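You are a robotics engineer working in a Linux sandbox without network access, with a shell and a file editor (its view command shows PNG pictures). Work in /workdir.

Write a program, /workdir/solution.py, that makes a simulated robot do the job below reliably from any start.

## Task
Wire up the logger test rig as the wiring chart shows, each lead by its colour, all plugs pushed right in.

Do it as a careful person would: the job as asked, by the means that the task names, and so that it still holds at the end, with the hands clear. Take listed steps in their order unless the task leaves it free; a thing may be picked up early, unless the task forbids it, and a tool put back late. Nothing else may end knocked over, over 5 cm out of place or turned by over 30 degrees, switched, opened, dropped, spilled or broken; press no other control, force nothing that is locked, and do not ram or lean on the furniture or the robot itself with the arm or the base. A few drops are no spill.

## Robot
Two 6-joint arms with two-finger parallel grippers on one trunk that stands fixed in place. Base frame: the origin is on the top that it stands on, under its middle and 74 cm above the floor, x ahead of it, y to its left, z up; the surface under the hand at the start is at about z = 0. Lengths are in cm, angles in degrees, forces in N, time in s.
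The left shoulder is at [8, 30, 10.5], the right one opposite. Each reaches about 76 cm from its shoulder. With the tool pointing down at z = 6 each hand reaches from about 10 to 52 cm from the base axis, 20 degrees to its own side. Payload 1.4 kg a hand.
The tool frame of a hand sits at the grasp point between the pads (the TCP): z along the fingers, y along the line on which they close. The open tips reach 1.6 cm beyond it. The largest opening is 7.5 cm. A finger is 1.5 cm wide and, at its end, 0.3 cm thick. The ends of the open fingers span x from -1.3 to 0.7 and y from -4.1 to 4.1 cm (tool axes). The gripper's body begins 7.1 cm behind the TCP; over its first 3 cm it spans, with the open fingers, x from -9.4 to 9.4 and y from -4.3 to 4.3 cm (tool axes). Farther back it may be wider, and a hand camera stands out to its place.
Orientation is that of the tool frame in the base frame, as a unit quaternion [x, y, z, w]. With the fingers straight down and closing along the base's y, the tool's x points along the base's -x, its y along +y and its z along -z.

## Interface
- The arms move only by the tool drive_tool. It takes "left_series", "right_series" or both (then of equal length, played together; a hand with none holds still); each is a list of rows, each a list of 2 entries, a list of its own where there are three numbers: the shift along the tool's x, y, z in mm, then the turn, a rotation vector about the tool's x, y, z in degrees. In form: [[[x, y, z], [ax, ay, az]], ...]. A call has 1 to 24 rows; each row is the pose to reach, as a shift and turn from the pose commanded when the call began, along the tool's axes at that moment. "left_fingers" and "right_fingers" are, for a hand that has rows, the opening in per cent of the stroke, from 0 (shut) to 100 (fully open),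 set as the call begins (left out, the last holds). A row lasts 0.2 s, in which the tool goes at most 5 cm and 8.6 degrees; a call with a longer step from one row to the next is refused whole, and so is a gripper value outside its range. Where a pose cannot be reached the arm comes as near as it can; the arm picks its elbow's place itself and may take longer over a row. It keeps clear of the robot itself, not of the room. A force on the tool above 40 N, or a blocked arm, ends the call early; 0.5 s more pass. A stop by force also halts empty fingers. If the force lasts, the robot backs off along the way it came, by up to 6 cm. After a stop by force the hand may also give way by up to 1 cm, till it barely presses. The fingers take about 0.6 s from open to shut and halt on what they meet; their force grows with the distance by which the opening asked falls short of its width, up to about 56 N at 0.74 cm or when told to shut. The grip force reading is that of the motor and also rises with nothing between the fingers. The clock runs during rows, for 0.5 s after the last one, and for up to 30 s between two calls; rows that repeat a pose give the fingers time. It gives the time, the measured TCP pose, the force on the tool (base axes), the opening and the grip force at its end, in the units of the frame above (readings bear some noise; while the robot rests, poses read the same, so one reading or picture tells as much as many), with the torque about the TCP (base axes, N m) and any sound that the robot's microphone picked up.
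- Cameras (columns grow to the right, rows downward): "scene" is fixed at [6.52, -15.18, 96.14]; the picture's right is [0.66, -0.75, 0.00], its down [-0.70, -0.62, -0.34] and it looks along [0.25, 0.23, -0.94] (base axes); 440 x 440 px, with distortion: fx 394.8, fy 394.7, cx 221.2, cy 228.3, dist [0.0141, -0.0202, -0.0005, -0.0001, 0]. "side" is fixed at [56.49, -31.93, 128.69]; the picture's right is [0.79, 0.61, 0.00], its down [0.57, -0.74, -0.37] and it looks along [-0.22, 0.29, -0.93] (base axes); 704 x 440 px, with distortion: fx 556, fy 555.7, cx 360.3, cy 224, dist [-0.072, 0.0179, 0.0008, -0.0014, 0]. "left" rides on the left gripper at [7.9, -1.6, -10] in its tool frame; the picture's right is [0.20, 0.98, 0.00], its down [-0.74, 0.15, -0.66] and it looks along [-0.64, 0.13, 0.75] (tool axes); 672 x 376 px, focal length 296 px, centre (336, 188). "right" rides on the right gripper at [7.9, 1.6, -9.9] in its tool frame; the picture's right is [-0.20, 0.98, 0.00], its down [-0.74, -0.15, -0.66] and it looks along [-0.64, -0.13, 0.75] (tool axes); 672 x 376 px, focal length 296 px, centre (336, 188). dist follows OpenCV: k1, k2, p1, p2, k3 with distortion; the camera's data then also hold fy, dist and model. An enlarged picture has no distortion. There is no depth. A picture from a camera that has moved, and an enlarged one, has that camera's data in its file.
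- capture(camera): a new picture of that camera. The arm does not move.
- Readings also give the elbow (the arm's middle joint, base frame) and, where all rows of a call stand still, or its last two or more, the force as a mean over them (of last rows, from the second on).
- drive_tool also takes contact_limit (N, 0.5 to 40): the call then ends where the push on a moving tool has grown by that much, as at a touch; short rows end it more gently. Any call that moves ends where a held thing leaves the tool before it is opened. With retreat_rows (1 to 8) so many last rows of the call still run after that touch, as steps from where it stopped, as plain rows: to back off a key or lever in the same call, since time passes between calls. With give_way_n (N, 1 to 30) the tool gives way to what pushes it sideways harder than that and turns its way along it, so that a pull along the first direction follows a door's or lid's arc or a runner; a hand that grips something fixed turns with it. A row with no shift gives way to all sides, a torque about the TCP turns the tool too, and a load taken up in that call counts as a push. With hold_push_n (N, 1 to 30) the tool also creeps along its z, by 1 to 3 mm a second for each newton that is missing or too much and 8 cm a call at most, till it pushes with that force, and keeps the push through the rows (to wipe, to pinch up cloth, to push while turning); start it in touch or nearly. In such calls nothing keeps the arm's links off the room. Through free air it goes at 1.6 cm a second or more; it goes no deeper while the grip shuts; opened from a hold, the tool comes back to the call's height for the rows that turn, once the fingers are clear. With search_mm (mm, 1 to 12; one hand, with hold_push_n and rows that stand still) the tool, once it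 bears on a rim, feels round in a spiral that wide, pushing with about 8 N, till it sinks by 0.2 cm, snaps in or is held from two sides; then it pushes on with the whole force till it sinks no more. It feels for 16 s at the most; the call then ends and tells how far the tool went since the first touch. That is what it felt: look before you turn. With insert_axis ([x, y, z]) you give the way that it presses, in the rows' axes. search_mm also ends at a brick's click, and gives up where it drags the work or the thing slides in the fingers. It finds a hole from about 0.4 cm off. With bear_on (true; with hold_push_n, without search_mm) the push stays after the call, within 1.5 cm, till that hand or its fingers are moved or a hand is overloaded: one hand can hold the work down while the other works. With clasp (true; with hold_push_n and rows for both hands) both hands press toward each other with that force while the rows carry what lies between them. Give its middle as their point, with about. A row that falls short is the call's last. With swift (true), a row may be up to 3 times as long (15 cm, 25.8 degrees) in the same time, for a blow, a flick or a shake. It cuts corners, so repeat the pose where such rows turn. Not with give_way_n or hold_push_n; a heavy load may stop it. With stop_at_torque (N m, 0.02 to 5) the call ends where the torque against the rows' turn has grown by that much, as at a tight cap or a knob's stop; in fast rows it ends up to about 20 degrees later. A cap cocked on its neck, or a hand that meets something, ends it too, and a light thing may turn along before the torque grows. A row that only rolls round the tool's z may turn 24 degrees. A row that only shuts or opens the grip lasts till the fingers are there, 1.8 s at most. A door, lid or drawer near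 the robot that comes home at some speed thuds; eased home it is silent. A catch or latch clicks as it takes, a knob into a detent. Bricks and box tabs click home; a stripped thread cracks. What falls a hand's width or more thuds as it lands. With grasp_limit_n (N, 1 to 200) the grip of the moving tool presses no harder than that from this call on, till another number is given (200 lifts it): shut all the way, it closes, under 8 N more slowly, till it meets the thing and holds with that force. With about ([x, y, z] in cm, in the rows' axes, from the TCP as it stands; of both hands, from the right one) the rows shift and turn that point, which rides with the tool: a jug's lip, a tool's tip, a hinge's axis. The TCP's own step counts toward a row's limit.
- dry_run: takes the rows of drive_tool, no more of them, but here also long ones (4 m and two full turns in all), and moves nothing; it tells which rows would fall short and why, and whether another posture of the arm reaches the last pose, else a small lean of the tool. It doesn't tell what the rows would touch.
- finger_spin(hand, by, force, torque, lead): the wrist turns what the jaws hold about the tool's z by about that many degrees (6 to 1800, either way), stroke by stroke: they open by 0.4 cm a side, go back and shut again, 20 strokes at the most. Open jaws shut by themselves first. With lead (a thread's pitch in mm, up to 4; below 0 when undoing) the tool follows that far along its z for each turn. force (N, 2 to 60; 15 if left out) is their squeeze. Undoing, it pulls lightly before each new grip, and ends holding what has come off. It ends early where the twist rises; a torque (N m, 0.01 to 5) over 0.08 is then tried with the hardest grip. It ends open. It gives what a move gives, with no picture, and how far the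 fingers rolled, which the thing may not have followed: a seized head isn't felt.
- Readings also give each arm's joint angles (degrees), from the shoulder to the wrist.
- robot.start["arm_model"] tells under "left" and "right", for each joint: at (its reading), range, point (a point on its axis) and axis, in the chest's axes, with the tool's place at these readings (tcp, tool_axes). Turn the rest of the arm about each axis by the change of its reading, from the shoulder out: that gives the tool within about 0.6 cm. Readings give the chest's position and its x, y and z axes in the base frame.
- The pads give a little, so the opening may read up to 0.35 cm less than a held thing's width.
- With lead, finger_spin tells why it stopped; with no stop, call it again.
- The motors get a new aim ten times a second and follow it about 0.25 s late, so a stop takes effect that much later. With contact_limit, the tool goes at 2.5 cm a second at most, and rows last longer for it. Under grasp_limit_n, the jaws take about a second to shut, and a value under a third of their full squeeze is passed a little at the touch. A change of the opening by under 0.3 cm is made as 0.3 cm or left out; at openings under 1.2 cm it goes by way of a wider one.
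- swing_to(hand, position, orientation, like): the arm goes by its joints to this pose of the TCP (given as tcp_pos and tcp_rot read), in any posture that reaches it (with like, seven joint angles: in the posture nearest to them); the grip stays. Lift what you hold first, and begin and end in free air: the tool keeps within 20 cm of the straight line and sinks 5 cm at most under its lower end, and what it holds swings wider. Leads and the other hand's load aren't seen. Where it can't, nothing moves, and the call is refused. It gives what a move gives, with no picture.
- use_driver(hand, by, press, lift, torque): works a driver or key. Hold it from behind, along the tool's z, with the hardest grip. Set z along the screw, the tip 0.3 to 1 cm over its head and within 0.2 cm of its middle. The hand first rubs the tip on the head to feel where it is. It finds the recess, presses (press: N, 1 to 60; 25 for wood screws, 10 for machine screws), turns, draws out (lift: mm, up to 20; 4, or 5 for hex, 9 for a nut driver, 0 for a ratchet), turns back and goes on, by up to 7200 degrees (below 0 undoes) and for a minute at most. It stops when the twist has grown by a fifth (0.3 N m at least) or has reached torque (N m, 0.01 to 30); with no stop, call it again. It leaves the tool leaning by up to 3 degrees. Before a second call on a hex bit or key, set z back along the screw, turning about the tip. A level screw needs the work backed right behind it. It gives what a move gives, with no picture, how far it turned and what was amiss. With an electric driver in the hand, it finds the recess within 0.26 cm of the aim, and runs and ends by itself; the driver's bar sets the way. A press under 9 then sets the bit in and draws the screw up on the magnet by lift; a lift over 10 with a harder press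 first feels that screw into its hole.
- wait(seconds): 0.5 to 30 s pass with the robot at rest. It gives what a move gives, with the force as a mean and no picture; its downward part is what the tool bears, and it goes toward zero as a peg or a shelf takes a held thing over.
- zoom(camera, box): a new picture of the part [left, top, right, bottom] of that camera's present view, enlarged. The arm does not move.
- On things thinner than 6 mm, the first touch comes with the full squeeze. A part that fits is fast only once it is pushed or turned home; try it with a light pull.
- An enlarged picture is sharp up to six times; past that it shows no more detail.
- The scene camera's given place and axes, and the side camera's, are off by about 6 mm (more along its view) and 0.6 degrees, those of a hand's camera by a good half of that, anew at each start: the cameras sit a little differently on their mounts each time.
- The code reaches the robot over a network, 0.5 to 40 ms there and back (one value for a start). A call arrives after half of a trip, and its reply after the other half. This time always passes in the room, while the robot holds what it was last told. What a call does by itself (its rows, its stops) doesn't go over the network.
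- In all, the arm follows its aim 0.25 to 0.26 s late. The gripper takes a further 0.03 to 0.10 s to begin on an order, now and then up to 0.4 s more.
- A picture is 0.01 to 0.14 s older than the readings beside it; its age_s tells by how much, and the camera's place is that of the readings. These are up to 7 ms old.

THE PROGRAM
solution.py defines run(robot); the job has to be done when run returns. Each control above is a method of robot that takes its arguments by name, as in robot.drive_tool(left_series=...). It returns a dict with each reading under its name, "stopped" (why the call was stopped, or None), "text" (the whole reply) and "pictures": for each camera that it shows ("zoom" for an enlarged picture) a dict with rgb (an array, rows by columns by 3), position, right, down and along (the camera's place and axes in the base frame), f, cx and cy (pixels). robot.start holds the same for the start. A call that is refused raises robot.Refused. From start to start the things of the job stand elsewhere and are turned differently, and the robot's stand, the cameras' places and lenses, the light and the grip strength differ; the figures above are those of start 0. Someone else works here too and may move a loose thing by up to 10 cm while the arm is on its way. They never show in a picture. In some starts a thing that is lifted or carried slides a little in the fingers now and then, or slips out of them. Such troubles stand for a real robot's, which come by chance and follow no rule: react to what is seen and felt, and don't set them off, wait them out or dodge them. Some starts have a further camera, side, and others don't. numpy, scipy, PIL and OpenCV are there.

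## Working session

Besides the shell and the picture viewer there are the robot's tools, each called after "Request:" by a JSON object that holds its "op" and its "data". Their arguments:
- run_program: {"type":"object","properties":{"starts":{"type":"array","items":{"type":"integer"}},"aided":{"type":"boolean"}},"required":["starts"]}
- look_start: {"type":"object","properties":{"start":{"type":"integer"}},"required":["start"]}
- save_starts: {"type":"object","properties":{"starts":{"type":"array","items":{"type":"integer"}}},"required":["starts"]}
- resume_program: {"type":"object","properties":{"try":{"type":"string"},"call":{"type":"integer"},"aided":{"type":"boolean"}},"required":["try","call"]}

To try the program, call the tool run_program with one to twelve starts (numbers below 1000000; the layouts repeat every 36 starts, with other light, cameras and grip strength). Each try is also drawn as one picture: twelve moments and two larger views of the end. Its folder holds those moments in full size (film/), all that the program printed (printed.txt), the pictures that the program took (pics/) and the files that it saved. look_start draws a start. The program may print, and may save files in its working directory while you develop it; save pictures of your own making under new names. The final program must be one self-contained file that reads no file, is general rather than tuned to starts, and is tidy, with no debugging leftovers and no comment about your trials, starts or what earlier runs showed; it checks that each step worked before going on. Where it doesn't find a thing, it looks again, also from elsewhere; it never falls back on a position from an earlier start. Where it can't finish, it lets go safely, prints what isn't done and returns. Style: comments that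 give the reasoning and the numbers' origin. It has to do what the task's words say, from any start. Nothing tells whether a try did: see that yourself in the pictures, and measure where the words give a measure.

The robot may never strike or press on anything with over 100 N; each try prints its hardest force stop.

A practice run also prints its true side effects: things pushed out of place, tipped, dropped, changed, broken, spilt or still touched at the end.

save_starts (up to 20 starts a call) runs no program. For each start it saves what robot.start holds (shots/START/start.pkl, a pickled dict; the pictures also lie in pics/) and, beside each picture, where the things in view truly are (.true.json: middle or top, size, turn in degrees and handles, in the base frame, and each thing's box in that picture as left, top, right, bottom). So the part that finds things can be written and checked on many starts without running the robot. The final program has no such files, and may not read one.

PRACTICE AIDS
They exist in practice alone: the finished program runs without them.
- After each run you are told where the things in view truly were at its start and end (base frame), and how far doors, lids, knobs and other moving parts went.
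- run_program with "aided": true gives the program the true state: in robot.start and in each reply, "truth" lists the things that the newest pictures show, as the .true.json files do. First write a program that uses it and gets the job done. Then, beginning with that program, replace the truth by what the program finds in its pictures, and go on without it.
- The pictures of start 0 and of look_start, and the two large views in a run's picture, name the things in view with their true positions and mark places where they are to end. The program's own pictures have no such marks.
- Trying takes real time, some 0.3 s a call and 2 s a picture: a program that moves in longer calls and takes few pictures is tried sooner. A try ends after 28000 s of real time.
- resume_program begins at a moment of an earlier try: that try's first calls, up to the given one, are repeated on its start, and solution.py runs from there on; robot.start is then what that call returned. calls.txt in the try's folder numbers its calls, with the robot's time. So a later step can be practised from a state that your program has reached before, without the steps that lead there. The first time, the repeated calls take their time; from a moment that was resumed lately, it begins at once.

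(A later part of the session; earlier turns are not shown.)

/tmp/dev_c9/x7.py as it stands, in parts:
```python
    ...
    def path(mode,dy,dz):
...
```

Request:
{"op": "run_program", "data": {"starts": [332,333,334,335,336,337,338,339,340,341,342,343], "aided": false}}

```text
start 332: the program ran to its end; ended at 896 s after 843 calls; force stops 0; side effects: none; picture: runs/056_start332/film.png
truly, at the start (base frame, cm): red patch lead middle [22.7, 29.7, 0.3]; red patch plug middle [33.1, 28.6, 0.6], turned -107.0 degrees; red patch plug middle [31.9, 24.8, 0.6], turned -107.0 degrees; black patch lead middle [19.0, 10.1, 0.3]; black patch plug middle [29.3, 12.3, 0.6], turned -89.0 degrees; black patch plug middle [29.3, 8.3, 0.6], turned -89.0 degrees; blue patch lead middle [25.9, 42.8, 0.3]; blue patch plug middle [36.0, 39.8, 0.6], turned -118.0 degrees; blue patch plug middle [34.1, 36.2, 0.6], turned -118.0 degrees; yellow patch lead middle [24.3, 17.6, 0.3]; yellow patch plug middle [34.6, 19.6, 0.6], turned -90.0 degrees; yellow patch plug middle [34.6, 15.6, 0.6], turned -90.0 degrees; green patch lead middle [26.7, -24.4, 0.3]; green patch plug middle [35.9, -19.5, 0.6], turned -72.0 degrees; green patch plug middle [37.2, -23.3, 0.6], turned -72.0 degrees; orange patch lead middle [25.2, 3.8, 0.3]
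truly, at the end (base frame, cm): red patch lead middle [30.7, 26.8, 2.5]; red patch plug middle [39.4, 36.8, 4.6], turned -89.0 degrees; red patch plug middle [39.6, 18.4, 4.6], turned -90.0 degrees; black patch lead middle [30.6, 24.8, 2.6]; black patch plug middle [39.4, 33.4, 4.6], turned -90.0 degrees; black patch plug middle [39.6, 15.0, 4.6], turned -90.0 degrees; blue patch lead middle [31.3, 19.5, 3.4]; blue patch plug middle [39.6, 11.6, 4.6], turned -90.0 degrees; blue patch plug middle [39.5, 27.6, 4.6], turned -89.0 degrees; yellow patch lead middle [30.4, 16.0, 2.3]; yellow patch plug middle [39.5, 24.2, 4.6], turned -89.0 degrees; yellow patch plug middle [39.7, 8.2, 4.6], turned -90.0 degrees; green patch lead middle [31.6, -3.3, 3.4]; green patch plug middle [39.8, -11.2, 4.6], turned -90.0 degrees; green patch plug middle [39.7, 4.8, 4.6], turned -89.0 degrees; orange patch lead middle [29.9, -3.0, 2.5]
All 14 plugs are right in.

start 333: the program ran to its end; ended at 909 s after 850 calls; force stops 0; side effects: none; picture: runs/056_start333/film.png
truly, at the start (base frame, cm): red patch lead middle [27.0, 12.2, 0.3]; red patch plug middle [37.1, 15.0, 0.6], turned -86.0 degrees; red patch plug middle [37.4, 11.0, 0.6], turned -86.0 degrees; black patch lead middle [28.3, -3.5, 0.3]; black patch plug middle [38.8, -3.6, 0.6], turned -102.0 degrees; black patch plug middle [38.0, -7.5, 0.6], turned -102.0 degrees; blue patch lead middle [30.2, 20.3, 0.3]; blue patch plug middle [38.5, 26.7, 0.6], turned -64.0 degrees; blue patch plug middle [40.3, 23.1, 0.6], turned -64.0 degrees; yellow patch lead middle [30.3, 3.6, 0.3]; yellow patch plug middle [40.7, 4.3, 0.6], turned -97.0 degrees; yellow patch plug middle [40.2, 0.3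, 0.6], turned -97.0 degrees; green patch lead middle [29.9, -36.4, 0.3]; green patch plug middle [39.8, -32.8, 0.6], turned -81.0 degrees; green patch plug middle [40.4, -36.8, 0.6], turned -81.0 degrees; orange patch lead middle [30.3, -15.0, 0.3]
truly, at the end (base frame, cm): red patch lead middle [35.9, 12.4, 2.5]; red patch plug middle [44.8, 22.2, 4.6], turned -90.0 degrees; red patch plug middle [44.5, 3.8, 4.6], turned -91.0 degrees; black patch lead middle [35.7, 10.3, 2.5]; black patch plug middle [44.7, 18.8, 4.6], turned -91.0 degrees; black patch plug middle [44.5, 0.4, 4.6], turned -91.0 degrees; blue patch lead middle [36.4, 5.1, 3.3]; blue patch plug middle [44.4, -3.0, 4.6], turned -91.0 degrees; blue patch plug middle [44.7, 13.0, 4.6], turned -90.0 degrees; yellow patch lead middle [35.3, 1.7, 2.3]; yellow patch plug middle [44.6, 9.6, 4.6], turned -91.0 degrees; yellow patch plug middle [44.4, -6.4, 4.6], turned -91.0 degrees; green patch lead middle [36.1, -17.6, 3.3]; green patch plug middle [44.1, -25.8, 4.6], turned -91.0 degrees; green patch plug middle [44.4, -9.8, 4.6], turned -91.0 degrees; orange patch lead middle [34.4, -17.9, 2.3]
All 14 plugs are right in.

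start 334: the program ran to its end; ended at 944 s after 896 calls; force stops 0; side effects: none; picture: runs/056_start334/film.png
truly, at the start (base frame, cm): red patch lead middle [27.0, 22.2, 0.3]; red patch plug middle [37.4, 23.2, 0.6], turned -95.0 degrees; red patch plug middle [37.0, 19.2, 0.6], turned -95.0 degrees; black patch lead middle [25.1, 3.7, 0.3]; black patch plug middle [34.8, 7.8, 0.6], turned -78.0 degrees; black patch plug middle [35.6, 3.9, 0.6], turned -78.0 degrees; blue patch lead middle [28.4, 34.9, 0.3]; blue patch plug middle [38.6, 37.3, 0.6], turned -88.0 degrees; blue patch plug middle [38.8, 33.3, 0.6], turned -88.0 degrees; yellow patch lead middle [28.9, 13.4, 0.3]; yellow patch plug middle [39.1, 15.4, 0.6], turned -90.0 degrees; yellow patch plug middle [39.1, 11.4, 0.6], turned -90.0 degrees; green patch lead middle [27.1, -17.7, 0.3]; green patch plug middle [37.6, -19.2, 0.6], turned -109.0 degrees; green patch plug middle [36.2, -23.0, 0.6], turned -109.0 degrees; orange patch lead middle [24.8, -1.2, 0.6]
truly, at the end (base frame, cm): red patch lead middle [34.7, 18.2, 2.5]; red patch plug middle [43.9, 27.2, 4.6], turned -92.0 degrees; red patch plug middle [43.3, 8.8, 4.6], turned -92.0 degrees; black patch lead middle [35.4, 13.5, 2.6]; black patch plug middle [43.8, 23.7, 4.6], turned -91.0 degrees; black patch plug middle [43.2, 5.4, 4.6], turned -92.0 degrees; blue patch lead middle [35.1, 10.3, 3.5]; blue patch plug middle [43.1, 2.0, 4.6], turned -92.0 degrees; blue patch plug middle [43.6, 18.0, 4.6], turned -92.0 degrees; yellow patch lead middle [34.7, 8.3, 2.5]; yellow patch plug middle [43.5, 14.6, 4.6], turned -92.0 degrees; yellow patch plug middle [43.0, -1.4, 4.6], turned -92.0 degrees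; green patch lead middle [33.3, -13.7, 2.7]; green patch plug middle [42.9, -4.8, 4.6], turned -91.0 degrees; green patch plug middle [42.4, -20.8, 4.6], turned -92.0 degrees; orange patch lead middle [33.2, -12.3, 3.6]
Setback with red: the fingers did not close on the plug alone
All 14 plugs are right in.

start 335: the program ran to its end; ended at 913 s after 896 calls; force stops 0; side effects: none; picture: runs/056_start335/film.png
truly, at the start (base frame, cm): red patch lead middle [29.3, 13.9, 0.3]; red patch plug middle [39.1, 17.8, 0.6], turned -79.0 degrees; red patch plug middle [39.8, 13.8, 0.6], turned -79.0 degrees; black patch lead middle [24.1, 1.5, 0.3]; black patch plug middle [34.4, 0.7, 0.6], turned -100.0 degrees; black patch plug middle [33.7, -2.8, 0.6], turned -109.0 degrees; blue patch lead middle [25.4, 22.0, 0.3]; blue patch plug middle [35.1, 26.1, 0.6], turned -78.0 degrees; blue patch plug middle [35.9, 22.1, 0.6], turned -78.0 degrees; yellow patch lead middle [21.9, 8.6, 0.3]; yellow patch plug middle [33.3, 8.9, 0.6], turned -93.0 degrees; yellow patch plug middle [30.6, 6.0, 0.6], turned -87.0 degrees; green patch lead middle [27.4, -32.3, 0.3]; green patch plug middle [36.6, -27.2, 0.6], turned -73.0 degrees; green patch plug middle [37.8, -31.1, 0.6], turned -73.0 degrees; orange patch lead middle [28.9, -8.6, 0.4]
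truly, at the end (base frame, cm): red patch lead middle [36.0, 18.8, 2.7]; red patch plug middle [44.7, 29.6, 4.6], turned -90.0 degrees; red patch plug middle [44.5, 11.2, 4.6], turned -90.0 degrees; black patch lead middle [36.9, 17.0, 3.5]; black patch plug middle [44.5, 7.8, 4.6], turned -91.0 degrees; black patch plug middle [44.7, 26.2, 4.6], turned -90.0 degrees; blue patch lead middle [35.8, 14.0, 2.8]; blue patch plug middle [44.6, 20.4, 4.6], turned -91.0 degrees; blue patch plug middle [44.5, 4.4, 4.6], turned -91.0 degrees; yellow patch lead middle [35.8, 7.9, 2.6]; yellow patch plug middle [44.6, 17.0, 4.6], turned -90.0 degrees; yellow patch plug middle [44.4, 1.0, 4.6], turned -91.0 degrees; green patch lead middle [36.2, -10.2, 3.2]; green patch plug middle [44.2, -18.4, 4.6], turned -91.0 degrees; green patch plug middle [44.4, -2.4, 4.6], turned -90.0 degrees; orange patch lead middle [34.5, -10.7, 2.3]
All 14 plugs are right in.

start 336: the program ran to its end; ended at 991 s after 956 calls; force stops 0; side effects: none; picture: runs/056_start336/film.png
truly, at the start (base frame, cm): red patch lead middle [23.9, 32.5, 0.4]; red patch plug middle [34.4, 33.8, 0.6], turned -92.0 degrees; red patch plug middle [33.9, 29.8, 0.6], turned -95.0 degrees; black patch lead middle [29.0, 14.0, 0.3]; black patch plug middle [39.4, 15.7, 0.6], turned -92.0 degrees; black patch plug middle [39.3, 11.7, 0.6], turned -92.0 degrees; blue patch lead middle [27.2, 44.7, 0.3]; blue patch plug middle [37.5, 46.9, 0.6], turned -89.0 degrees; blue patch plug middle [37.5, 42.9, 0.6], turned -89.0 degrees; yellow patch lead middle [27.3, 26.3, 0.4]; yellow patch plug middle [37.3, 24.1, 0.6], turned -112.0 degrees; yellow patch plug middle [36.2, 20.2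, 0.6], turned -113.0 degrees; green patch lead middle [23.6, -10.2, 0.3]; green patch plug middle [33.9, -7.8, 0.6], turned -88.0 degrees; green patch plug middle [34.0, -11.8, 0.6], turned -88.0 degrees; orange patch lead middle [28.9, 6.6, 0.3]
truly, at the end (base frame, cm): red patch lead middle [34.0, 31.0, 2.9]; red patch plug middle [42.8, 40.8, 4.6], turned -89.0 degrees; red patch plug middle [42.9, 22.4, 4.6], turned -90.0 degrees; black patch lead middle [35.3, 27.9, 2.9]; black patch plug middle [42.9, 19.0, 4.6], turned -90.0 degrees; black patch plug middle [42.8, 37.4, 4.6], turned -89.0 degrees; blue patch lead middle [34.5, 23.7, 4.0]; blue patch plug middle [42.9, 15.6, 4.6], turned -90.0 degrees; blue patch plug middle [42.8, 31.6, 4.6], turned -89.0 degrees; yellow patch lead middle [34.6, 22.0, 2.6]; yellow patch plug middle [42.8, 28.2, 4.6], turned -89.0 degrees; yellow patch plug middle [42.9, 12.2, 4.6], turned -90.0 degrees; green patch lead middle [34.6, 0.5, 3.0]; green patch plug middle [43.1, -7.2, 4.6], turned -90.0 degrees; green patch plug middle [43.0, 8.8, 4.6], turned -89.0 degrees; orange patch lead middle [33.2, 1.9, 2.7]
All 14 plugs are right in.

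start 337: the program ran to its end; ended at 867 s after 844 calls; force stops 0; side effects: none; picture: runs/056_start337/film.png
truly, at the start (base frame, cm): red patch lead middle [24.4, 30.9, 0.3]; red patch plug middle [34.8, 29.2, 0.6], turned -110.0 degrees; red patch plug middle [33.4, 25.4, 0.6], turned -110.0 degrees; black patch lead middle [27.1, 7.0, 0.3]; black patch plug middle [36.4, 11.9, 0.6], turned -74.0 degrees; black patch plug middle [37.5, 8.0, 0.6], turned -74.0 degrees; blue patch lead middle [33.5, 43.4, 0.3]; blue patch plug middle [44.1, 43.0, 0.6], turned -103.0 degrees; blue patch plug middle [43.1, 39.1, 0.6], turned -103.0 degrees; yellow patch lead middle [25.9, 16.8, 0.3]; yellow patch plug middle [35.8, 20.3, 0.6], turned -81.0 degrees; yellow patch plug middle [36.4, 16.4, 0.6], turned -81.0 degrees; green patch lead middle [24.3, -18.3, 0.3]; green patch plug middle [34.5, -15.7, 0.6], turned -87.0 degrees; green patch plug middle [34.7, -19.7, 0.6], turned -87.0 degrees; orange patch lead middle [23.6, -0.4, 0.3]
truly, at the end (base frame, cm): red patch lead middle [34.4, 23.8, 2.5]; red patch plug middle [42.7, 33.0, 4.6], turned -87.0 degrees; red patch plug middle [43.6, 14.6, 4.6], turned -87.0 degrees; black patch lead middle [35.9, 19.8, 2.9]; black patch plug middle [43.8, 11.2, 4.6], turned -87.0 degrees; black patch plug middle [42.9, 29.5, 4.6], turned -86.0 degrees; blue patch lead middle [35.4, 15.4, 3.2]; blue patch plug middle [44.0, 7.8, 4.6], turned -87.0 degrees; blue patch plug middle [43.2, 23.8, 4.6], turned -87.0 degrees; yellow patch lead middle [34.5, 13.0, 2.6]; yellow patch plug middle [43.3, 20.4, 4.6], turned -87.0 degrees; yellow patch plug middle [44.1, 4.4, 4.6], turned -87.0 degrees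; green patch lead middle [35.5, -8.5, 2.7]; green patch plug middle [44.3, 1.0, 4.6], turned -87.0 degrees; green patch plug middle [45.1, -15.0, 4.6], turned -87.0 degrees; orange patch lead middle [34.7, -7.6, 2.8]
All 14 plugs are right in.

start 338: the program ran to its end; ended at 928 s after 884 calls; force stops 0; side effects: none; picture: runs/056_start338/film.png
truly, at the start (base frame, cm): red patch lead middle [28.5, 12.6, 0.3]; red patch plug middle [38.9, 14.2, 0.6], turned -93.0 degrees; red patch plug middle [38.7, 10.2, 0.6], turned -93.0 degrees; black patch lead middle [27.1, -2.3, 0.4]; black patch plug middle [38.2, -3.3, 0.6], turned -99.0 degrees; black patch plug middle [35.7, -6.9, 0.6], turned -101.0 degrees; blue patch lead middle [28.5, 23.5, 0.3]; blue patch plug middle [38.9, 25.3, 0.6], turned -92.0 degrees; blue patch plug middle [38.8, 21.3, 0.6], turned -92.0 degrees; yellow patch lead middle [26.2, 1.5, 0.3]; yellow patch plug middle [36.2, 5.3, 0.6], turned -80.0 degrees; yellow patch plug middle [36.6, 1.4, 0.6], turned -81.0 degrees; green patch lead middle [18.7, -28.8, 0.3]; green patch plug middle [29.1, -27.3, 0.6], turned -93.0 degrees; green patch plug middle [28.9, -31.3, 0.6], turned -93.0 degrees; orange patch lead middle [26.1, -12.7, 0.3]
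truly, at the end (base frame, cm): red patch lead middle [38.7, 14.3, 3.7]; red patch plug middle [45.6, 25.1, 4.6], turned -91.0 degrees; red patch plug middle [44.8, 6.7, 4.6], turned -92.0 degrees; black patch lead middle [38.2, 12.7, 2.8]; black patch plug middle [44.7, 3.3, 4.6], turned -93.0 degrees; black patch plug middle [45.4, 21.7, 4.6], turned -92.0 degrees; blue patch lead middle [37.9, 10.1, 3.8]; blue patch plug middle [44.5, 0.0, 4.6], turned -94.0 degrees; blue patch plug middle [45.2, 15.9, 4.6], turned -92.0 degrees; yellow patch lead middle [35.5, 4.9, 2.5]; yellow patch plug middle [45.1, 12.5, 4.6], turned -92.0 degrees; yellow patch plug middle [44.4, -3.5, 4.6], turned -93.0 degrees; green patch lead middle [35.9, -14.5, 3.5]; green patch plug middle [43.6, -22.8, 4.6], turned -92.0 degrees; green patch plug middle [44.3, -6.9, 4.6], turned -92.0 degrees; orange patch lead middle [34.1, -14.2, 2.5]
All 14 plugs are right in.

start 339: the program ran to its end; ended at 865 s after 827 calls; force stops 0; side effects: none; picture: runs/056_start339/film.png
truly, at the start (base frame, cm): red patch lead middle [22.4, 13.8, 0.3]; red patch plug middle [31.9, 18.4, 0.6], turned -75.0 degrees; red patch plug middle [32.9, 14.5, 0.6], turned -75.0 degrees; black patch lead middle [28.8, 0.0, 0.3]; black patch plug middle [39.1, 2.0, 0.6], turned -90.0 degrees; black patch plug middle [39.1, -2.0, 0.6], turned -90.0 degrees; blue patch lead middle [23.4, 24.6, 0.3]; blue patch plug middle [32.8, 29.2, 0.6], turned -75.0 degrees; blue patch plug middle [33.9, 25.4, 0.6], turned -75.0 degrees; yellow patch lead middle [29.0, 7.3, 0.3]; yellow patch plug middle [38.9, 10.7, 0.6], turned -82.0 degrees; yellow patch plug middle [39.5, 6.7, 0.6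], turned -82.0 degrees; green patch lead middle [25.8, -26.5, 0.3]; green patch plug middle [36.3, -26.2, 0.6], turned -101.0 degrees; green patch plug middle [35.6, -30.2, 0.6], turned -101.0 degrees; orange patch lead middle [24.3, -7.0, 0.3]
truly, at the end (base frame, cm): red patch lead middle [34.5, 19.3, 2.5]; red patch plug middle [42.9, 28.1, 4.6], turned -88.0 degrees; red patch plug middle [43.5, 9.7, 4.6], turned -89.0 degrees; black patch lead middle [36.5, 15.2, 3.6]; black patch plug middle [43.0, 24.7, 4.6], turned -88.0 degrees; black patch plug middle [43.6, 6.3, 4.6], turned -89.0 degrees; blue patch lead middle [35.1, 11.0, 3.2]; blue patch plug middle [43.7, 2.9, 4.6], turned -88.0 degrees; blue patch plug middle [43.2, 18.9, 4.6], turned -88.0 degrees; yellow patch lead middle [34.4, 8.2, 2.4]; yellow patch plug middle [43.3, 15.5, 4.6], turned -88.0 degrees; yellow patch plug middle [43.8, -0.5, 4.6], turned -89.0 degrees; green patch lead middle [36.1, -12.1, 3.4]; green patch plug middle [44.4, -19.9, 4.6], turned -88.0 degrees; green patch plug middle [43.9, -3.9, 4.6], turned -88.0 degrees; orange patch lead middle [34.3, -12.1, 2.5]
All 14 plugs are right in.

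start 340: the program ran to its end; ended at 862 s after 827 calls; force stops 0; side effects: none; picture: runs/056_start340/film.png
truly, at the start (base frame, cm): red patch lead middle [21.9, 16.6, 0.3]; red patch plug middle [32.0, 19.2, 0.6], turned -87.0 degrees; red patch plug middle [32.2, 15.2, 0.6], turned -87.0 degrees; black patch lead middle [22.2, -1.8, 0.3]; black patch plug middle [32.4, 0.7, 0.6], turned -87.0 degrees; black patch plug middle [32.6, -3.3, 0.6], turned -87.0 degrees; blue patch lead middle [23.5, 28.2, 0.3]; blue patch plug middle [34.0, 29.5, 0.6], turned -94.0 degrees; blue patch plug middle [33.6, 25.5, 0.6], turned -94.0 degrees; yellow patch lead middle [20.3, 5.8, 0.3]; yellow patch plug middle [29.8, 10.3, 0.6], turned -76.0 degrees; yellow patch plug middle [30.8, 6.4, 0.6], turned -76.0 degrees; green patch lead middle [21.0, -27.7, 0.3]; green patch plug middle [30.7, -23.6, 0.6], turned -78.0 degrees; green patch plug middle [31.5, -27.5, 0.6], turned -78.0 degrees; orange patch lead middle [18.5, -10.3, 0.3]
truly, at the end (base frame, cm): red patch lead middle [28.7, 16.8, 2.5]; red patch plug middle [37.3, 27.2, 4.6], turned -89.0 degrees; red patch plug middle [37.5, 8.8, 4.6], turned -90.0 degrees; black patch lead middle [28.4, 14.7, 2.6]; black patch plug middle [37.4, 23.8, 4.6], turned -89.0 degrees; black patch plug middle [37.5, 5.4, 4.6], turned -90.0 degrees; blue patch lead middle [29.7, 10.2, 2.6]; blue patch plug middle [37.5, 2.0, 4.6], turned -90.0 degrees; blue patch plug middle [37.4, 18.0, 4.6], turned -89.0 degrees; yellow patch lead middle [28.3, 6.2, 2.3]; yellow patch plug middle [37.4, 14.6, 4.6], turned -89.0 degrees; yellow patch plug middle [37.5, -1.4, 4.6], turned -90.0 degrees;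 green patch lead middle [29.3, -13.2, 2.9]; green patch plug middle [37.6, -20.8, 4.6], turned -90.0 degrees; green patch plug middle [37.5, -4.8, 4.6], turned -90.0 degrees; orange patch lead middle [27.8, -12.0, 2.5]
All 14 plugs are right in.

start 341: the program ran to its end; ended at 931 s after 889 calls; force stops 0; side effects: none; picture: runs/056_start341/film.png
truly, at the start (base frame, cm): red patch lead middle [19.0, 18.0, 0.3]; red patch plug middle [28.7, 22.8, 0.6], turned -71.0 degrees; red patch plug middle [29.0, 19.3, 0.6], turned -73.0 degrees; black patch lead middle [20.9, 1.3, 0.3]; black patch plug middle [29.9, 6.8, 0.6], turned -65.0 degrees; black patch plug middle [30.6, 4.1, 0.6], turned -63.0 degrees; blue patch lead middle [34.8, 34.9, 0.3]; blue patch plug middle [45.1, 36.9, 0.6], turned -90.0 degrees; blue patch plug middle [45.1, 32.9, 0.6], turned -90.0 degrees; yellow patch lead middle [23.9, 13.4, 0.4]; yellow patch plug middle [34.1, 15.4, 0.6], turned -90.0 degrees; yellow patch plug middle [34.1, 11.4, 0.6], turned -90.0 degrees; green patch lead middle [23.9, -28.6, 0.3]; green patch plug middle [32.4, -22.4, 0.6], turned -65.0 degrees; green patch plug middle [34.1, -26.1, 0.6], turned -65.0 degrees; orange patch lead middle [23.8, -3.4, 0.3]
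truly, at the end (base frame, cm): red patch lead middle [31.3, 14.4, 3.3]; red patch plug middle [38.4, 26.8, 4.6], turned -88.0 degrees; red patch plug middle [39.0, 8.4, 4.6], turned -88.0 degrees; black patch lead middle [33.5, 9.9, 4.1]; black patch plug middle [38.5, 23.4, 4.6], turned -87.0 degrees; black patch plug middle [39.1, 5.0, 4.6], turned -88.0 degrees; blue patch lead middle [30.5, 9.6, 4.0]; blue patch plug middle [39.1, 1.6, 4.6], turned -89.0 degrees; blue patch plug middle [38.7, 17.6, 4.6], turned -88.0 degrees; yellow patch lead middle [30.5, 7.6, 2.5]; yellow patch plug middle [38.8, 14.2, 4.6], turned -88.0 degrees; yellow patch plug middle [39.2, -1.7, 4.6], turned -89.0 degrees; green patch lead middle [30.3, -14.6, 2.9]; green patch plug middle [39.3, -5.2, 4.6], turned -88.0 degrees; green patch plug middle [39.8, -21.2, 4.6], turned -88.0 degrees; orange patch lead middle [34.0, -7.5, 4.0]
All 14 plugs are right in.

start 342: the program ran to its end; ended at 880 s after 843 calls; force stops 0; side effects: none; picture: runs/056_start342/film.png
truly, at the start (base frame, cm): red patch lead middle [20.3, 20.5, 0.3]; red patch plug middle [30.7, 19.1, 0.6], turned -109.0 degrees; red patch plug middle [29.4, 15.3, 0.6], turned -109.0 degrees; black patch lead middle [20.3, -1.4, 0.3]; black patch plug middle [30.3, 1.9, 0.6], turned -82.0 degrees; black patch plug middle [30.8, -2.0, 0.6], turned -82.0 degrees; blue patch lead middle [23.8, 27.2, 0.3]; blue patch plug middle [34.2, 28.7, 0.6], turned -92.0 degrees; blue patch plug middle [34.0, 24.7, 0.6], turned -92.0 degrees; yellow patch lead middle [21.4, 9.2, 0.3]; yellow patch plug middle [31.7, 11.4, 0.6], turned -89.0 degrees; yellow patch plug middle [31.7, 7.4, 0.6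], turned -89.0 degrees; green patch lead middle [20.5, -21.3, 0.4]; green patch plug middle [30.5, -25.5, 0.6], turned -120.0 degrees; green patch plug middle [28.0, -28.0, 0.6], turned -118.0 degrees; orange patch lead middle [18.7, -11.6, 0.3]
truly, at the end (base frame, cm): red patch lead middle [29.2, 17.3, 2.7]; red patch plug middle [37.8, 27.5, 4.6], turned -87.0 degrees; red patch plug middle [38.5, 9.1, 4.6], turned -88.0 degrees; black patch lead middle [29.8, 14.2, 3.6]; black patch plug middle [38.6, 5.8, 4.6], turned -88.0 degrees; black patch plug middle [37.9, 24.1, 4.6], turned -88.0 degrees; blue patch lead middle [30.8, 10.5, 2.8]; blue patch plug middle [38.8, 2.4, 4.6], turned -88.0 degrees; blue patch plug middle [38.2, 18.3, 4.6], turned -88.0 degrees; yellow patch lead middle [29.4, 6.6, 2.4]; yellow patch plug middle [38.3, 14.9, 4.6], turned -88.0 degrees; yellow patch plug middle [38.9, -1.0, 4.6], turned -88.0 degrees; green patch lead middle [31.7, -12.2, 3.4]; green patch plug middle [39.7, -20.4, 4.6], turned 92.0 degrees; green patch plug middle [39.0, -4.5, 4.6], turned -140.0 degrees; orange patch lead middle [29.9, -10.8, 2.4]
All 14 plugs are right in.

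start 343: the program ran to its end; ended at 922 s after 846 calls; force stops 0; side effects: none; picture: runs/056_start343/film.png
truly, at the start (base frame, cm): red patch lead middle [19.8, 30.5, 0.3]; red patch plug middle [30.2, 29.3, 0.6], turned -108.0 degrees; red patch plug middle [29.0, 25.5, 0.6], turned -108.0 degrees; black patch lead middle [19.6, 12.6, 0.3]; black patch plug middle [30.1, 12.3, 0.6], turned -103.0 degrees; black patch plug middle [29.3, 8.4, 0.6], turned -103.0 degrees; blue patch lead middle [24.6, 43.2, 0.3]; blue patch plug middle [35.0, 41.6, 0.6], turned -110.0 degrees; blue patch plug middle [33.6, 37.9, 0.6], turned -110.0 degrees; yellow patch lead middle [21.5, 20.2, 0.3]; yellow patch plug middle [32.0, 20.9, 0.6], turned -97.0 degrees; yellow patch plug middle [31.5, 17.0, 0.6], turned -97.0 degrees; green patch lead middle [22.6, -14.2, 0.3]; green patch plug middle [33.0, -12.3, 0.6], turned -91.0 degrees; green patch plug middle [32.9, -16.3, 0.6], turned -91.0 degrees; orange patch lead middle [20.3, 0.5, 0.3]
truly, at the end (base frame, cm): red patch lead middle [29.2, 24.9, 2.5]; red patch plug middle [38.2, 33.6, 4.6], turned -90.0 degrees; red patch plug middle [38.0, 15.2, 4.6], turned -91.0 degrees; black patch lead middle [31.0, 21.0, 3.1]; black patch plug middle [38.0, 11.8, 4.6], turned -91.0 degrees; black patch plug middle [38.2, 30.2, 4.6], turned -90.0 degrees; blue patch lead middle [29.9, 16.6, 3.1]; blue patch plug middle [37.9, 8.4, 4.6], turned -91.0 degrees; blue patch plug middle [38.1, 24.4, 4.6], turned -90.0 degrees; yellow patch lead middle [29.1, 14.5, 2.9]; yellow patch plug middle [38.1, 21.0, 4.6], turned -91.0 degrees; yellow patch plug middle [37.9, 5.0, 4.6], turned -91.0 degrees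; green patch lead middle [28.5, -7.5, 2.7]; green patch plug middle [37.9, 1.6, 4.6], turned -90.0 degrees; green patch plug middle [37.7, -14.4, 4.6], turned -90.0 degrees; orange patch lead middle [28.7, -6.4, 2.6]
All 14 plugs are right in.
```

```bash
cd /workdir/dev; ls ../runs/056_start342; ls ../runs/056_start342/pics | tail -45; tail -50 ../runs/056_start342/calls.txt | cut -c1-120
```

```text
calls.txt
film
film.png
pics
printed.txt
solution.py
860_zoom.png
862_left.json
862_left.png
863_zoom.json
863_zoom.png
865_left.json
865_left.png
866_zoom.json
866_zoom.png
868_left.json
868_left.png
869_zoom.json
869_zoom.png
871_left.json
871_left.png
872_zoom.json
872_zoom.png
875_right.json
875_right.png
876_zoom.json
876_zoom.png
879_right.json
879_right.png
880_zoom.json
880_zoom.png
882_right.json
882_right.png
883_zoom.json
883_zoom.png
885_right.json
885_right.png
886_zoom.json
886_zoom.png
888_right.json
888_right.png
889_zoom.json
889_zoom.png
891_right.json
891_right.png
892_zoom.json
892_zoom.png
894_right.json
894_right.png
895_zoom.json
895_zoom.png
794 842.3 s drive_tool
795 844.0 s drive_tool
796 846.1 s drive_tool
797 846.2 s capture
798 846.2 s zoom
799 849.6 s drive_tool
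800 851.2 s drive_tool
801 851.2 s capture
802 851.3 s zoom
803 853.0 s drive_tool
804 853.0 s capture
805 853.1 s zoom
806 854.7 s drive_tool
807 854.7 s capture
808 854.8 s zoom
809 856.2 s drive_tool
810 856.2 s capture
811 856.3 s zoom
812 858.0 s drive_tool
813 858.0 s capture
814 858.1 s zoom
815 859.5 s drive_tool
816 859.5 s capture
817 859.6 s zoom
818 861.0 s drive_tool
819 861.0 s capture
820 861.0 s zoom
821 864.6 s drive_tool
822 868.0 s drive_tool
823 868.0 s capture
824 868.1 s zoom
825 869.4 s drive_tool
826 869.4 s capture
827 869.4 s zoom
828 871.0 s drive_tool
829 871.0 s capture
830 871.1 s zoom
831 872.6 s drive_tool
832 872.6 s capture
833 872.7 s zoom
834 874.3 s drive_tool
835 874.3 s capture
836 874.4 s zoom
837 875.9 s drive_tool
838 876.0 s capture
839 876.0 s zoom
840 877.6 s drive_tool
841 877.6 s capture
842 877.7 s zoom
843 879.8 s drive_tool
```

View /workdir/runs/056_start342/film.png

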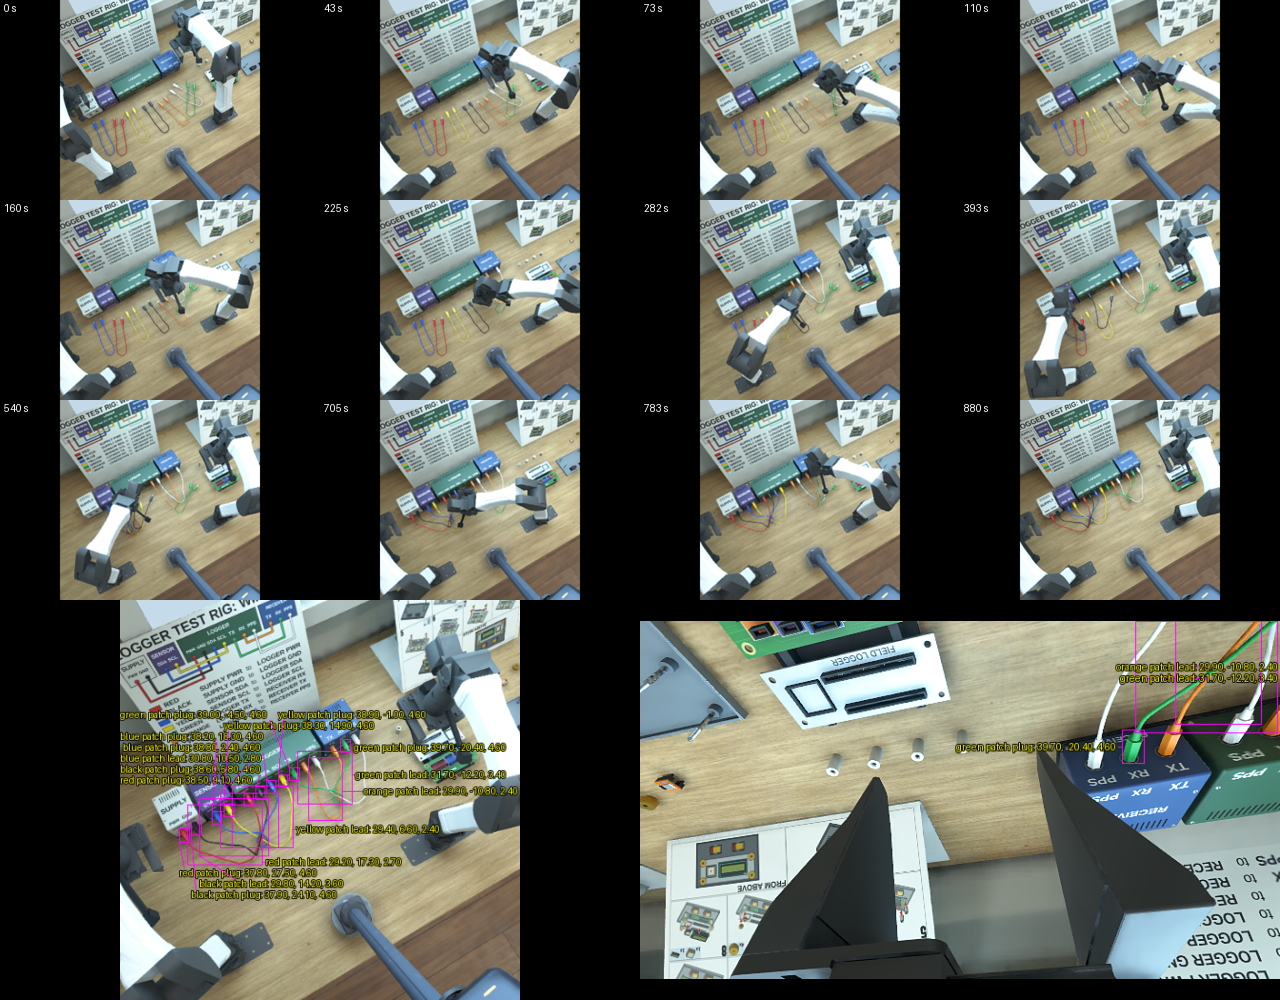

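```bash
cd /workdir/dev; cat > fin_m.py <<'E'
import sys,glob,cv2,numpy as np,os
rows=[]
for d in sorted(glob.glob(f'../runs/{sys.argv[1]}_start*'))[int(sys.argv[2]):int(sys.argv[3])]:
    z=sorted(glob.glob(d+'/pics/*_zoom.png'),key=lambda p:int(os.path.basename(p).split('_')[0]))[-16:]
    ims=[]
    for p in z:
        im=cv2.imread(p); h,w=im.shape[:2]
        s=min(h,w); im=im[h//2-int(s*.33):h//2+int(s*.33), w//2-int(s*.19):w//2+int(s*.19)]
        ims.append(cv2.resize(cv2.rotate(im,cv2.ROTATE_180),(110,190),interpolation=cv2.INTER_AREA))
    r=np.hstack(ims); cv2.putText(r,d[-3:],(2,16),0,0.6,(255,0,255),2); rows.append(r)
cv2.imwrite(sys.argv[4],np.vstack(rows))
E
python3 fin_m.py 056 0 6 v/a.png; python3 fin_m.py 056 6 12 v/b.png
```

```text
(no output)
```

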